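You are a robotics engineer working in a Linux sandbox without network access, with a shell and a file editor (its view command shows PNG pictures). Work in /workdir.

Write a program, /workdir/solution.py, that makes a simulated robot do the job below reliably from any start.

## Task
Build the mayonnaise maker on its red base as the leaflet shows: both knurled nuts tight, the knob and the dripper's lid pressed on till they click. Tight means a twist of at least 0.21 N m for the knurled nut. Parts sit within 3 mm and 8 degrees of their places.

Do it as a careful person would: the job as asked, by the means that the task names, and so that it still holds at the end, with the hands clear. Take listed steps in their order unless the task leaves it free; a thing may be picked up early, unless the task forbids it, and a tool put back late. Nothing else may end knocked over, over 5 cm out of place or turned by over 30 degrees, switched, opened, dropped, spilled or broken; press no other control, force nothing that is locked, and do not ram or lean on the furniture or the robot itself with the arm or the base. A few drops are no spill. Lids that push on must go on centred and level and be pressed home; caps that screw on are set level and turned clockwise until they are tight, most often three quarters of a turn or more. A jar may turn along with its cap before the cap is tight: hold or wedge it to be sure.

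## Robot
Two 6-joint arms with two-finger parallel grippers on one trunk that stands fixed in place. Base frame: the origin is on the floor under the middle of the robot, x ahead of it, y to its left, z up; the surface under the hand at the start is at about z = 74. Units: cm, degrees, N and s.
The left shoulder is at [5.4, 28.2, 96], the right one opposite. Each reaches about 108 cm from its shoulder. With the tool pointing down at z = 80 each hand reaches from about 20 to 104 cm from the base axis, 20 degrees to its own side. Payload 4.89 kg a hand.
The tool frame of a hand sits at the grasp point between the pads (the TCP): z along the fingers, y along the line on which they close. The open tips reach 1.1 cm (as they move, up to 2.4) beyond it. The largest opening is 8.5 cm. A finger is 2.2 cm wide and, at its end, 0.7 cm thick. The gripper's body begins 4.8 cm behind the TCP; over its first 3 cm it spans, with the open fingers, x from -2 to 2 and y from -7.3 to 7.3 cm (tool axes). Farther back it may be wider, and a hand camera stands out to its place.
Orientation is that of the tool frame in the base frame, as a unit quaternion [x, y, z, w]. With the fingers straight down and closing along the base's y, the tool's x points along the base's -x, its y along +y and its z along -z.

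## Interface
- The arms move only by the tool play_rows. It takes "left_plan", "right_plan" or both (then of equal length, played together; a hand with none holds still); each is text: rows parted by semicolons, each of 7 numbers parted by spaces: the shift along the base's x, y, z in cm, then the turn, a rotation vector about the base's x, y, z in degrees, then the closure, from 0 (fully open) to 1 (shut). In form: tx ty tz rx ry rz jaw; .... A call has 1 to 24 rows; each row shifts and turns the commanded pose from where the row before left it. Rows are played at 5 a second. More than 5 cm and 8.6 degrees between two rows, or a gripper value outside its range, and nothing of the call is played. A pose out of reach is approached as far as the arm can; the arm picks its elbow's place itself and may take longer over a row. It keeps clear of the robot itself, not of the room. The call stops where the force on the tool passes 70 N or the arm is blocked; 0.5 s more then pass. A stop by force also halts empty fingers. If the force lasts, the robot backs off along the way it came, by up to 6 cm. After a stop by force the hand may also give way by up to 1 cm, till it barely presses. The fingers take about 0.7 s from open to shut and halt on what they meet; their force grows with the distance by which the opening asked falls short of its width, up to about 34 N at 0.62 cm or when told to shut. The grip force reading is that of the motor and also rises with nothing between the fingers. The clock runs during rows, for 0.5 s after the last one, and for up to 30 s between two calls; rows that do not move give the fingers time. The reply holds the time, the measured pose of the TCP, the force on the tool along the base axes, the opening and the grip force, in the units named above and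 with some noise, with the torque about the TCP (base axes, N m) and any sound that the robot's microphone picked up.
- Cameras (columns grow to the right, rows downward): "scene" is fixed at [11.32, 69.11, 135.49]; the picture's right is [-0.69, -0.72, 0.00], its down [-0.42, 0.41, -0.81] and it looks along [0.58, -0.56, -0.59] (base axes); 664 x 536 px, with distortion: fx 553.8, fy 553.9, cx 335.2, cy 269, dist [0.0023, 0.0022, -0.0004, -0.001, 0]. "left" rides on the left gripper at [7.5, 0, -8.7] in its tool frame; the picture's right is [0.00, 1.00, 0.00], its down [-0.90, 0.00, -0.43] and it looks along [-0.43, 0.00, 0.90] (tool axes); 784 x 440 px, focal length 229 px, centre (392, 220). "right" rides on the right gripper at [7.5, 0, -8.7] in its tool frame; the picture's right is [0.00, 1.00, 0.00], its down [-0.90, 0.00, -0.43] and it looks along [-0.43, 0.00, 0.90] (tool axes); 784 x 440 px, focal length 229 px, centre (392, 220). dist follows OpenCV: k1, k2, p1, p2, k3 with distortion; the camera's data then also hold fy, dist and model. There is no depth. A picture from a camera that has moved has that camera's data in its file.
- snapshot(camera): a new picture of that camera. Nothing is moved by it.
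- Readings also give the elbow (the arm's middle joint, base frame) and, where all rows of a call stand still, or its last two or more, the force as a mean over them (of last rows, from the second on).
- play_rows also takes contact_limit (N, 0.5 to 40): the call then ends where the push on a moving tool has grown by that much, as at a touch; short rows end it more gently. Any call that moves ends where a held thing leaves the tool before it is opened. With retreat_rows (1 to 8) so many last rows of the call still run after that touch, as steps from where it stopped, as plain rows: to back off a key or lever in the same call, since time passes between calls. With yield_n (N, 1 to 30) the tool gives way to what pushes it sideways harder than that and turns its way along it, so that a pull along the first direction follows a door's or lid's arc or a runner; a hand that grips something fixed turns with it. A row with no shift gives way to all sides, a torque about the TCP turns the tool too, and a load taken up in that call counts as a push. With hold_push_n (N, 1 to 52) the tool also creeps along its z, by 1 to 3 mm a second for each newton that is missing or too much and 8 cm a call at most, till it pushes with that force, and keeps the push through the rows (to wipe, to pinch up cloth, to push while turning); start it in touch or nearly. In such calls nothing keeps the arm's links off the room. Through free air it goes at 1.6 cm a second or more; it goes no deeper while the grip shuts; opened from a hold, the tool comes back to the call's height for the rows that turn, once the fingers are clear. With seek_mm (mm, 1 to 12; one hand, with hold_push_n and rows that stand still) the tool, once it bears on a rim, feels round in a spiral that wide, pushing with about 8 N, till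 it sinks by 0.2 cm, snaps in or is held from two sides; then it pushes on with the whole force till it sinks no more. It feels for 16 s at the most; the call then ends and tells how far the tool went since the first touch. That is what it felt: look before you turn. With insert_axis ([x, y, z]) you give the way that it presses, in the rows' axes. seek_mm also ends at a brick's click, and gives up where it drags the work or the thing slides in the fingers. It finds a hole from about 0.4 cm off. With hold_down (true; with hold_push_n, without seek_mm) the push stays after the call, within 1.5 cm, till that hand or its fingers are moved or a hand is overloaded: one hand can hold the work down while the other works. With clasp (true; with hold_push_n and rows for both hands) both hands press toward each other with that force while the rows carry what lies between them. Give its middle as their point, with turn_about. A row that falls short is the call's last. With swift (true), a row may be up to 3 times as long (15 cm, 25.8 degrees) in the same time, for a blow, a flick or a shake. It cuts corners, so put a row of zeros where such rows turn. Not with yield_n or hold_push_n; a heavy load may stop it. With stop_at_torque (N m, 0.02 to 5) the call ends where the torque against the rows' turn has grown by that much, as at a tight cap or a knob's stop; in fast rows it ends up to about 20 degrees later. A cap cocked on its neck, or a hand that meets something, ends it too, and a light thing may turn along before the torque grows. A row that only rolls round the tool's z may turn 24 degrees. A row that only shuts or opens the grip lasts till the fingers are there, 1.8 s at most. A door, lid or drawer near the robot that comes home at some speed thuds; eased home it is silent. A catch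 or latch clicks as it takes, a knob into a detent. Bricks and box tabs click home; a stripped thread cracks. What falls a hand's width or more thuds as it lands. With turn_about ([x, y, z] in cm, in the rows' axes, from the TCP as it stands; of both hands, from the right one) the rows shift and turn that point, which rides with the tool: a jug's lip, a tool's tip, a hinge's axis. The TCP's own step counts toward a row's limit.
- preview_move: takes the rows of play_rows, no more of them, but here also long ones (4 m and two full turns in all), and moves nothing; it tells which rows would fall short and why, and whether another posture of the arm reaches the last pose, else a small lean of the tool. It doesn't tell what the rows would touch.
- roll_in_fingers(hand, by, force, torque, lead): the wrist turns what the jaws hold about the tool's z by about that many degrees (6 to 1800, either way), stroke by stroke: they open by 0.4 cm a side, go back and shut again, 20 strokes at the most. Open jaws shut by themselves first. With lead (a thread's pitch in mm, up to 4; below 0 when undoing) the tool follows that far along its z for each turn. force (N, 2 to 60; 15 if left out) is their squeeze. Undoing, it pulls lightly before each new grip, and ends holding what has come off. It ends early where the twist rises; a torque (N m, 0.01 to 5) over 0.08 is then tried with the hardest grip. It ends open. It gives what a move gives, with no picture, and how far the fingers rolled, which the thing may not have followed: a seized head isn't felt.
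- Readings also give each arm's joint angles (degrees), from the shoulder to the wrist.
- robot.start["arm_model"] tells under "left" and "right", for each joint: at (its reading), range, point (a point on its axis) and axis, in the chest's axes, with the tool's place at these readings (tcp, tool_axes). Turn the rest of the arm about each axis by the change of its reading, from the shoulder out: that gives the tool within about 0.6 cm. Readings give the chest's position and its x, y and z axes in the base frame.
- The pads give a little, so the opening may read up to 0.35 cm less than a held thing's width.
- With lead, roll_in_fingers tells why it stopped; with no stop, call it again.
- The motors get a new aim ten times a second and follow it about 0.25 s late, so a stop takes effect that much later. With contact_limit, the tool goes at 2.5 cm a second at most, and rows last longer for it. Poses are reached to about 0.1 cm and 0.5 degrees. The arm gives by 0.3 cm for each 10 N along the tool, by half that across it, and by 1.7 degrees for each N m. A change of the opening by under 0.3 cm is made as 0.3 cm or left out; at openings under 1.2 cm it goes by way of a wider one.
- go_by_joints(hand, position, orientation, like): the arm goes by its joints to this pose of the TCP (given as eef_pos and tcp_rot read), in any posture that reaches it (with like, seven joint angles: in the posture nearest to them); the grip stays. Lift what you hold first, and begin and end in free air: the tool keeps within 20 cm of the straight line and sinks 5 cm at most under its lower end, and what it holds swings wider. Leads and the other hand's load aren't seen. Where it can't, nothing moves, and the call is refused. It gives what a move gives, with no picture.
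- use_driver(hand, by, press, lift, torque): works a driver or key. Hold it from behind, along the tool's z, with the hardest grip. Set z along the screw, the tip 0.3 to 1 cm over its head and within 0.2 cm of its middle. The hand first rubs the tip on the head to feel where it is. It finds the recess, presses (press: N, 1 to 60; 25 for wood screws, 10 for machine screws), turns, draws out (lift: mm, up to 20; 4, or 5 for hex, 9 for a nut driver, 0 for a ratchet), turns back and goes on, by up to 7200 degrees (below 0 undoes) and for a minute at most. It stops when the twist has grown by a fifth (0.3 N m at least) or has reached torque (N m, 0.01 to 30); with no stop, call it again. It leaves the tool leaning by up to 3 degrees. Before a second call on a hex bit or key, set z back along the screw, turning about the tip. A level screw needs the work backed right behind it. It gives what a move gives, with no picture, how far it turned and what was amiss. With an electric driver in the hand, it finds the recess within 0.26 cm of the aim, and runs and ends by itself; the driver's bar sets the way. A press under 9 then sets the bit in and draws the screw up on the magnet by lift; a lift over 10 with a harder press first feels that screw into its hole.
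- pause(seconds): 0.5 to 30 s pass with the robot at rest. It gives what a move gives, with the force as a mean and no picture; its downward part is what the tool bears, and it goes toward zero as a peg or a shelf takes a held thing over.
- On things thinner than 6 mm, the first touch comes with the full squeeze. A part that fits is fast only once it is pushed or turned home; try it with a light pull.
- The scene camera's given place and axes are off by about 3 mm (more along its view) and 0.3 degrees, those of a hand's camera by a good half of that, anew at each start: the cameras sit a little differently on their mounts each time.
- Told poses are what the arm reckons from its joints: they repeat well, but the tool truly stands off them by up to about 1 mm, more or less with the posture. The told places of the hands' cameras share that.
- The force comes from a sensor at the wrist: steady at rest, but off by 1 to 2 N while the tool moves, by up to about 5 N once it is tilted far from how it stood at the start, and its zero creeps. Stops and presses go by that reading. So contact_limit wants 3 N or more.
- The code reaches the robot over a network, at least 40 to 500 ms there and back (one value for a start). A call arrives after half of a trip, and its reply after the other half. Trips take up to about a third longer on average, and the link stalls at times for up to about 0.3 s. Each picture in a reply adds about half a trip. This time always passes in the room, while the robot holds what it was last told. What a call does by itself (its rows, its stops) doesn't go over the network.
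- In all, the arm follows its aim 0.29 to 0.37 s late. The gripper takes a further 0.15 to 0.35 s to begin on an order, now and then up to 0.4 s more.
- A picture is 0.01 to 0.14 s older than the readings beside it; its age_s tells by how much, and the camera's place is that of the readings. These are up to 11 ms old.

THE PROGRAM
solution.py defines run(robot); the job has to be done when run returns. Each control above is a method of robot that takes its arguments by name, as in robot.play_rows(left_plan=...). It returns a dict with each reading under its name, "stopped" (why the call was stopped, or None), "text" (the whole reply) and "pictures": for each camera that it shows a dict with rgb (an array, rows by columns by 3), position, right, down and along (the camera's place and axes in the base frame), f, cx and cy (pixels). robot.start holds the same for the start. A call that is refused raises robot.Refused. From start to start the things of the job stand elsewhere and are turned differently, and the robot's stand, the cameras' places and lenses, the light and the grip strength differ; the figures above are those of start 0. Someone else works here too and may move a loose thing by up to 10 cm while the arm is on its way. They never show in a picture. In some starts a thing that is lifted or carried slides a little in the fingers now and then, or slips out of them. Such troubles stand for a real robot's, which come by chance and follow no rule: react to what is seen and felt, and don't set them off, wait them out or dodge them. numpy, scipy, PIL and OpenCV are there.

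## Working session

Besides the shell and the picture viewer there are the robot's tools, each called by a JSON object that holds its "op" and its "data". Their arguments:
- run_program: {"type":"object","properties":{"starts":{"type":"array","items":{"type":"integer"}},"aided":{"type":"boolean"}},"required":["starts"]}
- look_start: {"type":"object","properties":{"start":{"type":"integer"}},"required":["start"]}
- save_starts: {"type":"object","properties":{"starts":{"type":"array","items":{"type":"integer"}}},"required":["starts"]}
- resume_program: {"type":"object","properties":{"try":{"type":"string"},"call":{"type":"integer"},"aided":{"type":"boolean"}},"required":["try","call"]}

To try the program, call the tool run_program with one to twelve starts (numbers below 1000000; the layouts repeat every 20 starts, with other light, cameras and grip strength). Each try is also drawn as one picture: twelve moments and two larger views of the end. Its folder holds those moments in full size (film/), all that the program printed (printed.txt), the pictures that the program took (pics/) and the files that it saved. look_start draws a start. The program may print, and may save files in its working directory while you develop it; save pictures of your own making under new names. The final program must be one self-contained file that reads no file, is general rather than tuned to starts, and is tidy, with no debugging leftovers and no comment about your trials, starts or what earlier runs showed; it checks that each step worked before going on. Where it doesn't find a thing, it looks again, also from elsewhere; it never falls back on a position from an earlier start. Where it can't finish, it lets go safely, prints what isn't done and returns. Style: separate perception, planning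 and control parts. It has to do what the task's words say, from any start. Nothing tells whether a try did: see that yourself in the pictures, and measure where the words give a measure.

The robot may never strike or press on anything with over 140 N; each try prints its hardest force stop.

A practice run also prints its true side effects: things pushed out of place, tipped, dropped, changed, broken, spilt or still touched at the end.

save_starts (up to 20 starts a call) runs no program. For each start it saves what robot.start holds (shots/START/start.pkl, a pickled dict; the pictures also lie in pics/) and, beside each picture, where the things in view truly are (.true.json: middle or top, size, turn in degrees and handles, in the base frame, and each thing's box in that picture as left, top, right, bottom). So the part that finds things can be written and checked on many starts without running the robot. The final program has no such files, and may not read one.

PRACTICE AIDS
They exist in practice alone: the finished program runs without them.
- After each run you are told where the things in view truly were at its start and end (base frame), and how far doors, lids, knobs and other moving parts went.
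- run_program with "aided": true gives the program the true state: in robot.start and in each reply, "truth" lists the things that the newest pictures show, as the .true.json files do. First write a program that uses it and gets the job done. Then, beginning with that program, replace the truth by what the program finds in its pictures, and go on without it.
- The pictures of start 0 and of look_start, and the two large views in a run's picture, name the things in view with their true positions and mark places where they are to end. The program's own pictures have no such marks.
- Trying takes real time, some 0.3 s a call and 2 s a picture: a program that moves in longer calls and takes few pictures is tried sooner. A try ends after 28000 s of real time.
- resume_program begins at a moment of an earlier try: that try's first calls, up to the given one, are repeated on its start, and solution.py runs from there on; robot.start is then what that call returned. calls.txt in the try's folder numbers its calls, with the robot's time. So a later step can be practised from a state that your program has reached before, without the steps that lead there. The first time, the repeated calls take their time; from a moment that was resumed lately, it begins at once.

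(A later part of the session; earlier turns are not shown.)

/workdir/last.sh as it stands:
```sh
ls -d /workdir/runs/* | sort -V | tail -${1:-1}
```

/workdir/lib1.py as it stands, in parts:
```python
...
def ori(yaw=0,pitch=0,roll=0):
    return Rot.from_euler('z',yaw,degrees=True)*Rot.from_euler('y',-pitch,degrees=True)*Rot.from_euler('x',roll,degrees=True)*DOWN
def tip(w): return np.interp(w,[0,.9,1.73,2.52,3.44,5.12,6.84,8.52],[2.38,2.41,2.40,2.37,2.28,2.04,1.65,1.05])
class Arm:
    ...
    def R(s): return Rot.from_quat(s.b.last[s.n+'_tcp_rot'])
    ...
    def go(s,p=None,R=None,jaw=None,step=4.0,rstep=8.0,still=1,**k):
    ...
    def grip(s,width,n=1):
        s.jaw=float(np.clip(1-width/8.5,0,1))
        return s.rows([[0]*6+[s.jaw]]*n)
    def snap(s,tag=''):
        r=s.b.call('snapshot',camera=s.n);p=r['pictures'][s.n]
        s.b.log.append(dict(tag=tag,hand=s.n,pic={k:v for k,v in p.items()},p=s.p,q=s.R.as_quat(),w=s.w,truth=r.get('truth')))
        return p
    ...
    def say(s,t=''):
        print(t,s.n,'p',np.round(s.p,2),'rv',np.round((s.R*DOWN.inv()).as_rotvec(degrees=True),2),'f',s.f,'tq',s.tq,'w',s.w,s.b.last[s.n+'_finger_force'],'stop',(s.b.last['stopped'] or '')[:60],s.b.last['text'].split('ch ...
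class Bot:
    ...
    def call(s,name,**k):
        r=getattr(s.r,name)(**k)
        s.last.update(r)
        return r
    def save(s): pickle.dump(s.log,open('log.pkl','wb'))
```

View /workdir/v/a.png

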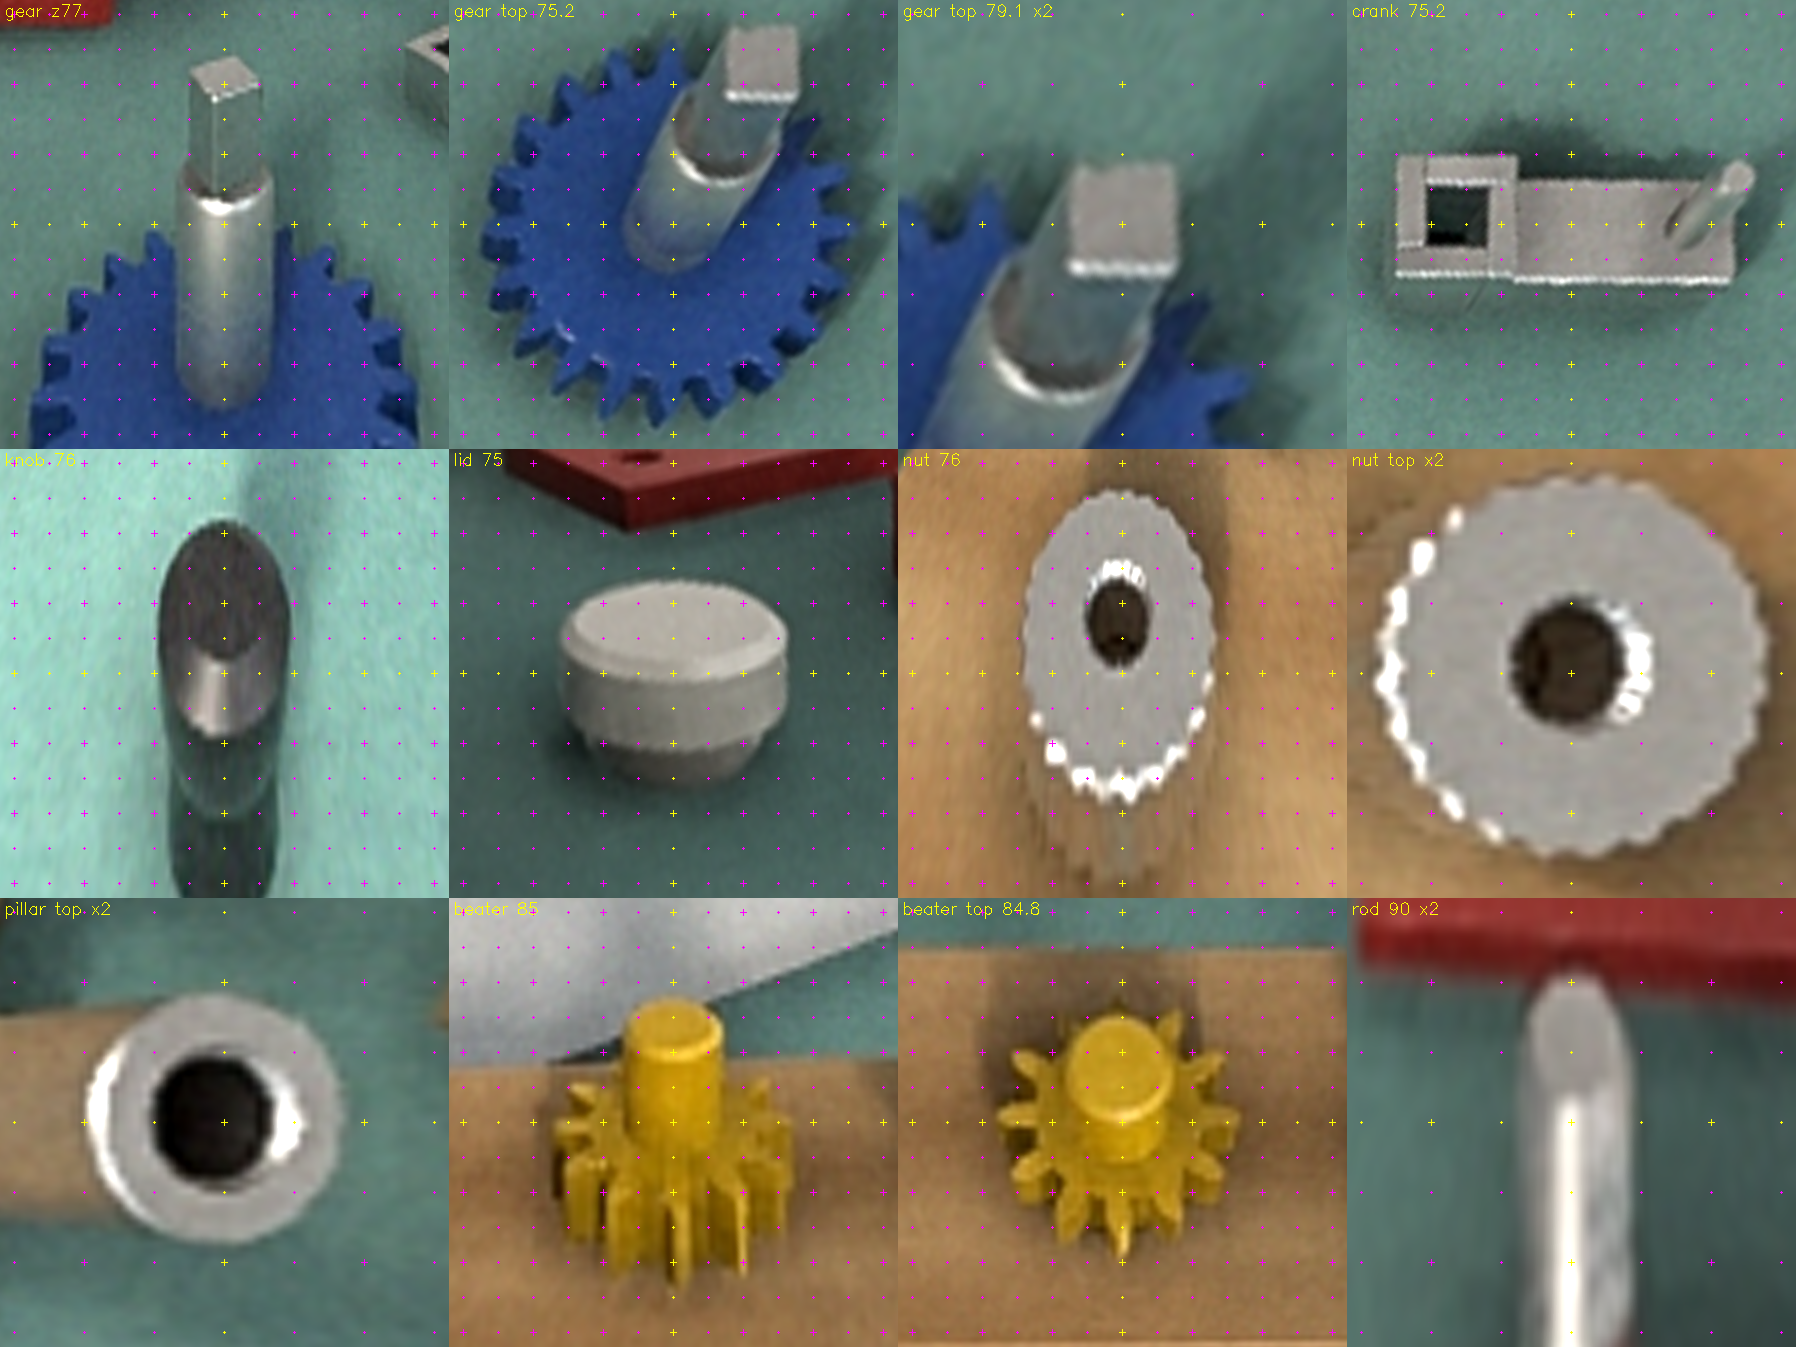

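```bash
cd /workdir; cat lib1.py > solution.py; cat >> solution.py <<'E'
def rz(a): return Rot.from_euler('z',a,degrees=True)
BY=-91.1;BC=np.array([64.57,10.61,0])
def loc(x,y,c=BC,yaw=BY): return (np.array([*c[:2],0])+rz(yaw).apply([x,y,0]))[:2]
def run(robot):
    b=Bot(robot);L=b.L;R=b.R
    def pick(A,xy,tipz,w,yaw,pitch=0,opn=None,safe=96,tag=''):
        Rr=ori(yaw,pitch);opn=opn or w+2
        p=np.array([*xy,tipz])-Rr.apply([0,0,tip(w)])
        A.go([*A.cp[:2],max(safe,A.cp[2])]);A.go([*p[:2],safe],Rr,jaw=1-opn/8.5);A.go(p+[0,0,3]);A.go(p,contact_limit=8);A.say('at '+tag)
        A.grip(0,2);A.say('gripped');A.snap(tag+' gripped')
        return p
    def down(A,z,lim=8,step=.25):
        A.go([*A.cp[:2],z],step=step,contact_limit=lim,still=0);A.say('down')
    def tr(*n):
        for t in b.last['truth']:
            if t['name'] in n: print('  T',t['name'],t['centre'],t['yaw'],t['tilt'],t['foot_top_z'])
    R.go([55,-30,104])
    # bowl
    p=pick(L,(75.2-5.4,40.8),80.0,.2,-90,opn=2.5,tag='bowl')
    L.go([*p[:2],95]);L.snap('bowl up');L.say('up');tr('mixing bowl')
    L.go([*loc(0,-5.4),95],ori(BY));L.snap('bowl over');tr('mixing bowl')
    L.go([*L.cp[:2],p[2]+2.8]);down(L,p[2]+.5);L.snap('bowl in');tr('mixing bowl');L.grip(2.5,2);L.go([*L.cp[:2],96]);L.snap('bowl done');tr('mixing bowl')
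    L.go([55,40,100],ori())
    for xy,k in(((70.6,-16.5),-1),((69.25,-21.3),1)):
        p=pick(R,xy,82.2,1.8,0,tag='pillar')
        R.go([*p[:2],103]);R.snap('pillar up');R.say('up')
        R.go([*loc(8.5*k,0),103]);R.go([*R.cp[:2],p[2]+90.6-75.2+.5]);R.say('over');R.snap('pillar over');tr('tall pillar')
        down(R,p[2]+90.6-75.2-2);down(R,p[2]+.3,step=.5);R.snap('pillar in');R.grip(3.5,2);R.go([*R.cp[:2],96]);R.snap('pillar done');tr('tall pillar')
    R.go([55,-20,100])
    c=(55.56,37.95);Y=-67.84
    p=pick(L,loc(-6.3,.2,c,Y),74.12,3.6,Y+180,tag='deck')
    L.go([*p[:2],79]);L.snap('deck up');L.say('up');tr('gear deck')
    L.go([*p[:2],97]);L.snap('deck up');L.say('up');tr('gear deck')
    b.call('pause',seconds=10);L.snap('deck up');L.say('up');tr('gear deck')
    L.go([*loc(-6.3,0),97],ori(BY+180));L.go([*L.cp[:2],p[2]+90.6-74+1]);L.say('over');L.snap('deck over');tr('gear deck')
    down(L,p[2]+90.6-74-2);down(L,p[2]+10,step=.5);L.snap('deck in');tr('gear deck');L.grip(5.5,2);L.go([*L.cp[:2],96]);L.snap('deck done');tr('gear deck','mixer base')
    b.save()
E
```

```text
(no output)
```

{"op": "run_program", "data": {"starts": [0], "aided": true}}

```text
start 0: the program ran to its end; ended at 115 s after 75 calls; force stops 0; side effects: none; picture: runs/007_start0/film.png
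truly, at the start (base frame, cm): mixer base middle [64.6, 10.6, 82.3], turned -91.0 degrees; mixing bowl middle [75.2, 40.8, 78.1], turned -82.0 degrees; gear deck middle [55.6, 37.9, 75.0], turned -68.0 degrees; geared beater middle [89.8, -4.8, 80.8], turned -121.0 degrees; geared beater middle [86.7, -9.9, 80.8], turned -121.0 degrees; drive gear middle [47.2, -2.9, 76.5], turned -61.0 degrees; top bridge middle [78.8, 13.0, 74.5], turned -93.0 degrees; crank arm middle [55.5, -9.9, 75.2], turned -56.0 degrees; oil dripper middle [83.9, -14.6, 85.3], turned -121.0 degrees; tall pillar middle [70.6, -16.5, 79.4], turned -105.0 degrees; short spacer middle [73.2, -6.9, 76.4], turned -105.0 degrees; tall pillar middle [69.2, -21.3, 79.4], turned -105.0 degrees; short spacer middle [71.9, -11.7, 76.4], turned -105.0 degrees; crank knob middle [45.6, -14.4, 75.6], turned -66.0 degrees; dripper lid middle [68.9, 27.9, 74.9], turned -78.0 degrees; knurled nut middle [67.7, -8.0, 76.0], turned -105.0 degrees
truly, at the end (base frame, cm): mixer base middle [63.0, 11.2, 82.3], turned -81.0 degrees; mixing bowl middle [64.1, 11.1, 80.2], turned -82.0 degrees; gear deck middle [64.1, 11.2, 85.6], turned -91.0 degrees; geared beater middle [89.8, -4.8, 80.8], turned -121.0 degrees; drive gear middle [47.2, -2.9, 76.5], turned -61.0 degrees; top bridge middle [78.8, 13.0, 74.5], turned -93.0 degrees; crank arm middle [55.4, -9.9, 75.2], turned -57.0 degrees; oil dripper middle [83.9, -14.6, 85.3], turned -121.0 degrees; tall pillar middle [64.6, 19.1, 80.5], turned -111.0 degrees; short spacer middle [73.2, -6.9, 76.4], turned -105.0 degrees; tall pillar middle [48.0, -23.2, 74.8], turned 169.0 degrees; short spacer middle [71.9, -11.7, 76.4], turned -105.0 degrees; crank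 knob middle [45.6, -14.4, 75.6], turned -66.0 degrees; dripper lid middle [68.9, 27.9, 74.9], turned -78.0 degrees; knurled nut middle [67.7, -8.0, 76.0], turned -105.0 degrees; knurled nut middle [65.6, -15.7, 76.0], turned -105.0 degrees
  0.  ] f [-0.1  0.4  0.3] tq [-0.06 -0.01  0.01] w 1.68 33.5 stop  
  T tall pillar [64.6, 19.1, 80.4] -111.0 0 [76.2, 84.7]
  T tall pillar [64.4, 2.1, 95.3] -112.0 1 [91.0, 99.6]
down right p [ 64.36   2.12 100.06] rv [ 0.   -0.11  0.  ] f [-0.2  0.9  1.2] tq [-0.1  -0.08  0.  ] w 1.68 33.9 stop stopped in row 5 (right hand): the force on the tool changed stopped in row 5 (right hand): the force on the tool changed by as much as was asked; the commanded pose now lies on the row's line, as far along as the tool got
down right p [ 64.35   2.12 100.06] rv [ 0.   -0.23  0.  ] f [-0.5  0.6  1.3] tq [-0.1 -0.1  0. ] w 1.68 33.6 stop stopped in row 3 (right hand): the force on the tool changed stopped in row 3 (right hand): the force on the tool changed by as much as was asked; the commanded pose now lies on the row's line, as far along as the tool got
  T tall pillar [64.6, 19.1, 80.4] -111.0 0 [76.2, 84.7]
  T tall pillar [64.3, 1.5, 94.8] -113.0 7 [90.4, 99.2]
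at deck left p [53.24 43.87 76.38] rv [ -0.54  -0.14 112.02] f [-0.3 -0.5  0.5] tq [ 0.08 -0.04  0.01] w 5.59 0.2 stop  
gripped left p [53.25 43.88 76.39] rv [ -0.54  -0.14 112.02] f [-0.1 -0.2  0.6] tq [0.05 0.   0.01] w 3.6 33.9 stop  
up left p [53.23 43.9  78.98] rv [ -0.27  -0.27 112.02] f [-0.1  0.  -0.9] tq [ 0.08  0.04 -0.01] w 3.6 33.6 stop  
  T gear deck [55.5, 37.9, 77.7] -68.0 0 [76.6, 78.7]
up left p [53.25 43.92 96.97] rv [ -0.27  -0.27 112.02] f [-0.4  0.4 -0.7] tq [ 0.03 -0.02 -0.02] w 3.6 33.7 stop  
  T gear deck [55.5, 37.9, 95.7] -68.0 0 [94.6, 96.8]
up left p [53.25 43.91 96.96] rv [ -0.27  -0.27 112.02] f [-0.4  0.  -1. ] tq [ 0.09 -0.01 -0.02] w 3.6 33.8 stop  
  T gear deck [55.5, 37.9, 95.7] -68.0 0 [94.6, 96.8]
over left p [64.58 16.92 93.94] rv [-0.51 -0.38 88.54] f [ 0.2  0.  -0.8] tq [0.09 0.04 0.01] w 3.6 33.8 stop  
  T gear deck [64.3, 10.5, 92.6] -91.0 0 [91.5, 93.7]
down left p [64.54 16.96 91.09] rv [-1.4   0.38 88.86] f [ 0.2 -1.5  3.4] tq [-0.35 -0.04  0.1 ] w 3.6 33.4 stop  
down left p [64.55 17.06 87.85] rv [-0.25 -0.63 88.7 ] f [0.1 2.  1.5] tq [ 0.11 -0.05  0.05] w 3.6 33.7 stop stopped in row 9 (left hand): the force on the tool changed  stopped in row 9 (left hand): the force on the tool changed by as much as was asked; the commanded pose now lies on the row's line, as far along as the tool got
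  T gear deck [64.2, 11.1, 88.4] -91.0 17 [84.5, 92.4]
  T mixer base [63.0, 11.2, 82.3] -81.0 0 [74.0, 90.6]
  T gear deck [64.1, 11.2, 85.6] -91.0 7 [83.4, 87.7]
```

```bash
cd /workdir; head -n -14 $(./last.sh)/printed.txt | cut -c1-170
```

```text
at bowl left p [69.88 40.8  82.4 ] rv [ -0.13   0.13 -90.  ] f [0.  0.  0.6] tq [ 0.01 -0.01  0.02] w 2.52 0.1 stop  
gripped left p [69.88 40.79 82.4 ] rv [ -0.13   0.13 -90.16] f [-0.2 -0.1  1. ] tq [ 0.   -0.03  0.02] w 0.48 31.5 stop  
up left p [69.86 40.8  94.98] rv [ -0.25   0.25 -90.  ] f [ 0.3 -0.7 -1.2] tq [ 0.11  0.13 -0.01] w 0.48 31.9 stop  
  T mixing bowl [75.2, 40.8, 90.6] -81.0 0 [86.5, 94.8]
  T mixing bowl [64.6, 10.9, 90.7] -83.0 5 [86.0, 95.4]
down left p [59.27 10.73 84.75] rv [  0.26  -0.51 -90.97] f [ 0.6 -1.2  0.8] tq [0.12 0.06 0.01] w 0.48 31.5 stop stopped in row 5 (left hand): the force on the tool chan
  T mixing bowl [64.7, 10.8, 80.6] -83.0 5 [75.9, 85.2]
  T mixing bowl [64.2, 11.1, 80.2] -82.0 8 [75.3, 85.1]
at pillar right p [ 70.58 -16.47  84.61] rv [-0.11  0.11  0.  ] f [-0.1  0.6 -0.1] tq [-0.09 -0.02  0.01] w 3.79 0.2 stop  
gripped right p [ 70.58 -16.47  84.61] rv [-0.11  0.11  0.  ] f [-0.1  0.6 -0.2] tq [-0.06 -0.01  0.01] w 1.68 34.1 stop  
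up right p [ 70.62 -16.47 102.97] rv [-0.11  0.11  0.  ] f [ 0.  -0.1 -0.2] tq [ 0.02 -0.01  0.  ] w 1.68 33.6 stop  
over right p [ 64.69  19.09 100.52] rv [0.   0.11 0.  ] f [-0.2  0.3  0.3] tq [-0.04 -0.03  0.01] w 1.68 33.7 stop  
  T tall pillar [64.6, 19.1, 95.4] -111.0 0 [91.1, 99.6]
  T tall pillar [69.2, -21.3, 79.4] -105.0 0 [75.2, 83.7]
down right p [64.7  19.09 98.01] rv [-0.11  0.11  0.  ] f [ 0.  -0.2  0.1] tq [0.04 0.   0.  ] w 1.68 33.9 stop  
down right p [64.76 19.11 85.59] rv [0.   0.11 0.  ] f [0.  0.3 0.9] tq [-0.05 -0.04  0.01] w 1.68 33.6 stop stopped in row 3 (right hand): the force on the tool changed 
  T tall pillar [64.6, 19.1, 80.4] -111.0 0 [76.2, 84.7]
  T tall pillar [69.2, -21.3, 79.4] -105.0 0 [75.2, 83.7]
at pillar right p [ 69.29 -21.28  84.63] rv [-0.11  0.11  0.  ] f [-0.4  0.2  0.3] tq [-0.04 -0.05  0.  ] w 3.76 0.1 stop  
gripped right p [ 69.22 -21.26  84.61] rv [0.   0.11 0.  ] f [-0.3  0.5  0.3] tq [-0.01  0.    0.01] w 1.68 34.2 stop  
up right p [ 69.22 -21.28 103.03] rv [ 0.   -0.11  0.  ] f [-0.3  0.3 -0.9] tq [-0.04 -0.03 -0.01] w 1.68 33.8 stop  
over right p [ 64.35   2.13 100.49] rv [ 0.   -0.11  0.  ] f [-0.1  0.4  0.3] tq [-0.06 -0.01  0.01] w 1.68 33.5 stop  
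  T tall pillar [64.6, 19.1, 80.4] -111.0 0 [76.2, 84.7]
  T tall pillar [64.4, 2.1, 95.3] -112.0 1 [91.0, 99.6]
down right p [ 64.36   2.12 100.06] rv [ 0.   -0.11  0.  ] f [-0.2  0.9  1.2] tq [-0.1  -0.08  0.  ] w 1.68 33.9 stop stopped in row 5 (right hand): the force on the tool
down right p [ 64.35   2.12 100.06] rv [ 0.   -0.23  0.  ] f [-0.5  0.6  1.3] tq [-0.1 -0.1  0. ] w 1.68 33.6 stop stopped in row 3 (right hand): the force on the tool ch
  T tall pillar [64.6, 19.1, 80.4] -111.0 0 [76.2, 84.7]
  T tall pillar [64.3, 1.5, 94.8] -113.0 7 [90.4, 99.2]
at deck left p [53.24 43.87 76.38] rv [ -0.54  -0.14 112.02] f [-0.3 -0.5  0.5] tq [ 0.08 -0.04  0.01] w 5.59 0.2 stop  
```

```bash
cd /workdir; ls; cat lib1.py; cat core0.py; cat cal0.py
```

```text
cal0.py
core0.py
crop.py
g.py
last.sh
leaf.py
lib0.py
lib1.py
m2.py
meas.py
mont.py
pics
runs
shots
solution.py
start0
tab.py
v
import numpy as np, pickle, os, json
from scipy.spatial.transform import Rotation as Rot
np.set_printoptions(suppress=True,linewidth=200,precision=3)
DOWN=Rot.from_quat([0,1,0,0])
CAM=np.array([7.5,0,-8.7])
def ori(yaw=0,pitch=0,roll=0):
    return Rot.from_euler('z',yaw,degrees=True)*Rot.from_euler('y',-pitch,degrees=True)*Rot.from_euler('x',roll,degrees=True)*DOWN
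def tip(w): return np.interp(w,[0,.9,1.73,2.52,3.44,5.12,6.84,8.52],[2.38,2.41,2.40,2.37,2.28,2.04,1.65,1.05])
class Arm:
    def __init__(s,bot,name): s.b=bot;s.n=name;s.jaw=float(np.clip(1-s.w/8.5,0,1));s.sync()
    def sync(s): s.cp=s.p;s.cR=s.R
    @property
    def p(s): return np.array(s.b.last[s.n+'_eef_pos'],float)
    @property
    def R(s): return Rot.from_quat(s.b.last[s.n+'_tcp_rot'])
    @property
    def f(s): return np.array(s.b.last[s.n+'_contact_force'],float)
    @property
    def tq(s): return np.array(s.b.last[s.n+'_wrist_torque'],float)
    @property
    def w(s): return s.b.last[s.n+'_width']
    def rows(s,rows,**k):
        for i in range(0,len(rows),24):
            t=';'.join(' '.join('%.4f'%x for x in r) for r in rows[i:i+24])
            r=s.b.call('play_rows',**{s.n+'_plan':t},**k)
            if r['stopped'] or 'hold_push_n' in k or 'yield_n' in k: s.sync();break
            for q in rows[i:i+24]:
                s.cp=s.cp+q[:3];s.cR=Rot.from_rotvec(q[3:6],degrees=True)*s.cR
        return r
    def go(s,p=None,R=None,jaw=None,step=4.0,rstep=8.0,still=1,**k):
        if jaw is not None: s.jaw=jaw
        d=np.zeros(3) if p is None else np.array(p,float)-s.cp
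        w=np.zeros(3) if R is None else (R*s.cR.inv()).as_rotvec(degrees=True)
        n=int(max(1,np.ceil(np.linalg.norm(d)/step),np.ceil(np.linalg.norm(w)/rstep)))
        r=s.rows([[*(d/n),*(w/n),s.jaw]]*n+[[0]*6+[s.jaw]]*still,**k)
        for i in range(3):
            if np.linalg.norm(s.cp-s.p)<.2: break
            print('lag',s.cp-s.p,r['text'].split('\n')[-1])
            s.rows([[0]*6+[s.jaw]]*2)
        return r
    def by(s,d,**k): return s.go(s.cp+np.array(d,float),**k)
    def grip(s,width,n=1):
        s.jaw=float(np.clip(1-width/8.5,0,1))
        return s.rows([[0]*6+[s.jaw]]*n)
    def snap(s,tag=''):
        r=s.b.call('snapshot',camera=s.n);p=r['pictures'][s.n]
        s.b.log.append(dict(tag=tag,hand=s.n,pic={k:v for k,v in p.items()},p=s.p,q=s.R.as_quat(),w=s.w,truth=r.get('truth')))
        return p
    def camto(s,c,yaw=0,pitch=0,roll=0,**k):
        R=ori(yaw,pitch,roll);return s.go(np.array(c,float)-R.apply(CAM),R,**k)
    def say(s,t=''):
        print(t,s.n,'p',np.round(s.p,2),'rv',np.round((s.R*DOWN.inv()).as_rotvec(degrees=True),2),'f',s.f,'tq',s.tq,'w',s.w,s.b.last[s.n+'_finger_force'],'stop',(s.b.last['stopped'] or '')[:60],s.b.last['text'].split('chest axes')[-1].split('\n',1)[-1][:300] if s.b.last['text'].split('chest axes')[-1].count('\n') else '')
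class Bot:
    def __init__(s,robot):
        s.r=robot;s.last=dict(robot.start);s.L=Arm(s,'left');s.R=Arm(s,'right');s.log=[]
    def call(s,name,**k):
        r=getattr(s.r,name)(**k)
        s.last.update(r)
        return r
    def save(s): pickle.dump(s.log,open('log.pkl','wb'))
import numpy as np, cv2, pickle
from scipy.spatial.transform import Rotation as Rot
np.set_printoptions(suppress=True,precision=3,linewidth=200)
def frame(p=(0,0,0),rv=(0,0,0)):
    T=np.eye(4);T[:3,:3]=Rot.from_rotvec(np.array(rv,float),degrees=True).as_matrix();T[:3,3]=p;return T
def ap(T,P): return P@T[:3,:3].T+T[:3,3]
inv=np.linalg.inv
a=np.radians(25.5)
MOUNT=np.eye(4);MOUNT[:3,:3]=np.array([[0,1,0],[-np.cos(a),0,-np.sin(a)],[-np.sin(a),0,np.cos(a)]]).T;MOUNT[:3,3]=[7.5,0,-8.7]
def tip(w): return np.interp(w,[0,.9,1.73,2.52,3.44,5.12,6.84,8.52],[2.38,2.41,2.40,2.37,2.28,2.04,1.65,1.05])
class View:
    def __init__(s,e,usecam=False):
        p=e['pic'];s.img=p['rgb'].astype(np.float32);s.f=p['f'];s.c=np.array([p['cx']-.5,p['cy']-.5]);s.w=e['w'];s.tag=e['tag']
        A=np.array([p['right'],p['down'],p['along']]).T
        s.tool=np.eye(4);s.tool[:3,:3]=Rot.from_matrix(A@MOUNT[:3,:3].T).as_matrix();s.tool[:3,3]=e['p']
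        if usecam: s.tool[:3,3]=p['position']-s.tool[:3,:3]@MOUNT[:3,3]
        s.mount=MOUNT
    @property
    def pose(s): return s.tool@s.mount
    def proj(s,P,mount=None,f=None):
        Q=ap(inv(s.tool@(s.mount if mount is None else mount)),P);return Q[...,:2]/Q[...,2:]*(f or s.f)+s.c
def prof(img,uv,n,L):
    t=np.arange(-L-1,L+1.01,.5);tg=n[:,::-1]*[1,-1];o=0
    for k in(-.8,0,.8):
        q=(uv[:,None]+t[None,:,None]*n[:,None]+k*tg[:,None]).astype(np.float32)
        o=o+cv2.remap(img,q[...,0],q[...,1],cv2.INTER_CUBIC,borderMode=cv2.BORDER_REPLICATE)/3
    return t[2:-2],o[:,:-4]-o[:,4:]+.5*(o[:,1:-3]-o[:,3:-1])
def peak(t,g):
    k=np.clip(g.argmax(1),1,len(t)-2);i=np.arange(len(g));a,b,c=g[i,k-1],g[i,k],g[i,k+1]
    d=np.clip((a-c)/(2*np.minimum(a-2*b+c,-1e-6)),-1,1)
    return t[k]+.5*d,b*((b>=a)&(b>=c))
def seg(a,b,nrm,step=.3,trim=.3):
    a=np.array(a,float);b=np.array(b,float);l=np.linalg.norm(b-a);t=np.linspace(trim/l,1-trim/l,max(2,int(l/step)))
    return a+t[:,None]*(b-a),np.tile((b-a)/l,(len(t),1)),np.tile(np.array(nrm,float),(len(t),1))
def free(uv): 
    u=np.abs(uv[:,0]-392);v=uv[:,1]
    return (v>3)&(u<388)&(v<np.interp(u,[0,55,65,70,100,140,200,390],[350,350,300,240,240,285,300,430]))
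def load(d):
    L=pickle.load(open(d+'/log.pkl','rb'));return [e for e in L if 'pic' in e],[e for e in L if e['tag']=='truth'][-1]['T']
from core0 import *
import sys
from scipy.optimize import least_squares
def calib(V,b,sig,verbose=True):
    E=[seg((-10.5,-6.5,0),(10.5,-6.5,0),(0,-1,0)),seg((-10.5,6.5,0),(10.5,6.5,0),(0,1,0)),seg((-10.5,-6.5,0),(-10.5,6.5,0),(-1,0,0)),seg((10.5,-6.5,0),(10.5,6.5,0),(1,0,0))]
    P,T,N=[np.vstack(x) for x in zip(*E)]
    x=np.zeros(12)
    def un(x): return frame(x[:3])@MOUNT@frame(rv=x[3:6]),frame([b['centre'][0]+x[6],b['centre'][1]+x[7],76+x[8]],[0,0,b['yaw']+x[9]])
    for L in(8,4,2,2):
        m,B=un(x);obs=[]
        for v in V:
            uv=v.proj(ap(B,P),m);t=v.proj(ap(B,P+.01*T),m)-uv;n=t[:,::-1]*[1,-1];n/=np.linalg.norm(n,axis=1)[:,None]
            n*=np.sign(((v.proj(ap(B,P+.01*N),m)-uv)*n).sum(1))[:,None]
            tt,g=prof(v.img,uv,n,L);d,s=peak(tt,g@[1,-1,0]);ok=(s>25)&free(uv)
            obs.append((v,P[ok],(uv+d[:,None]*n)[ok],n[ok]))
        def res(x,split=False):
            m,B=un(x);r=[((v.proj(ap(B,p),m,228.7+x[11])-q)*n).sum(1)+x[10] for v,p,q,n in obs]
            return r if split else np.concatenate(r+[x/sig*.3])
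        x=least_squares(res,x,loss='soft_l1',f_scale=.3).x
    if verbose: print(x,' rms',np.array([1.48*np.median(np.abs(r)) for r in res(x,True)]).round(2),[len(o[1]) for o in obs])
    return un(x)
if __name__=='__main__':
  for usecam,sig in((0,[1,1,1,1,1,1,9,9,1,9,1,1e-3]),(1,[1,1,1,1,1,1,9,9,1,9,1,1e-3]),(0,[1,1,1,1,1,1,9,9,1,9,1,9])):
    print()
    for s in(0,2,5,9):
        L,T=load(f'runs/006_start{s}')
        for h in('left','right'):
            V=[View(e,usecam) for e in L if e['hand']==h and e['tag'].startswith('cal')]
            print(s,h[0],end=' ');calib(V,T['mixer base'][0],np.array(sig))
```

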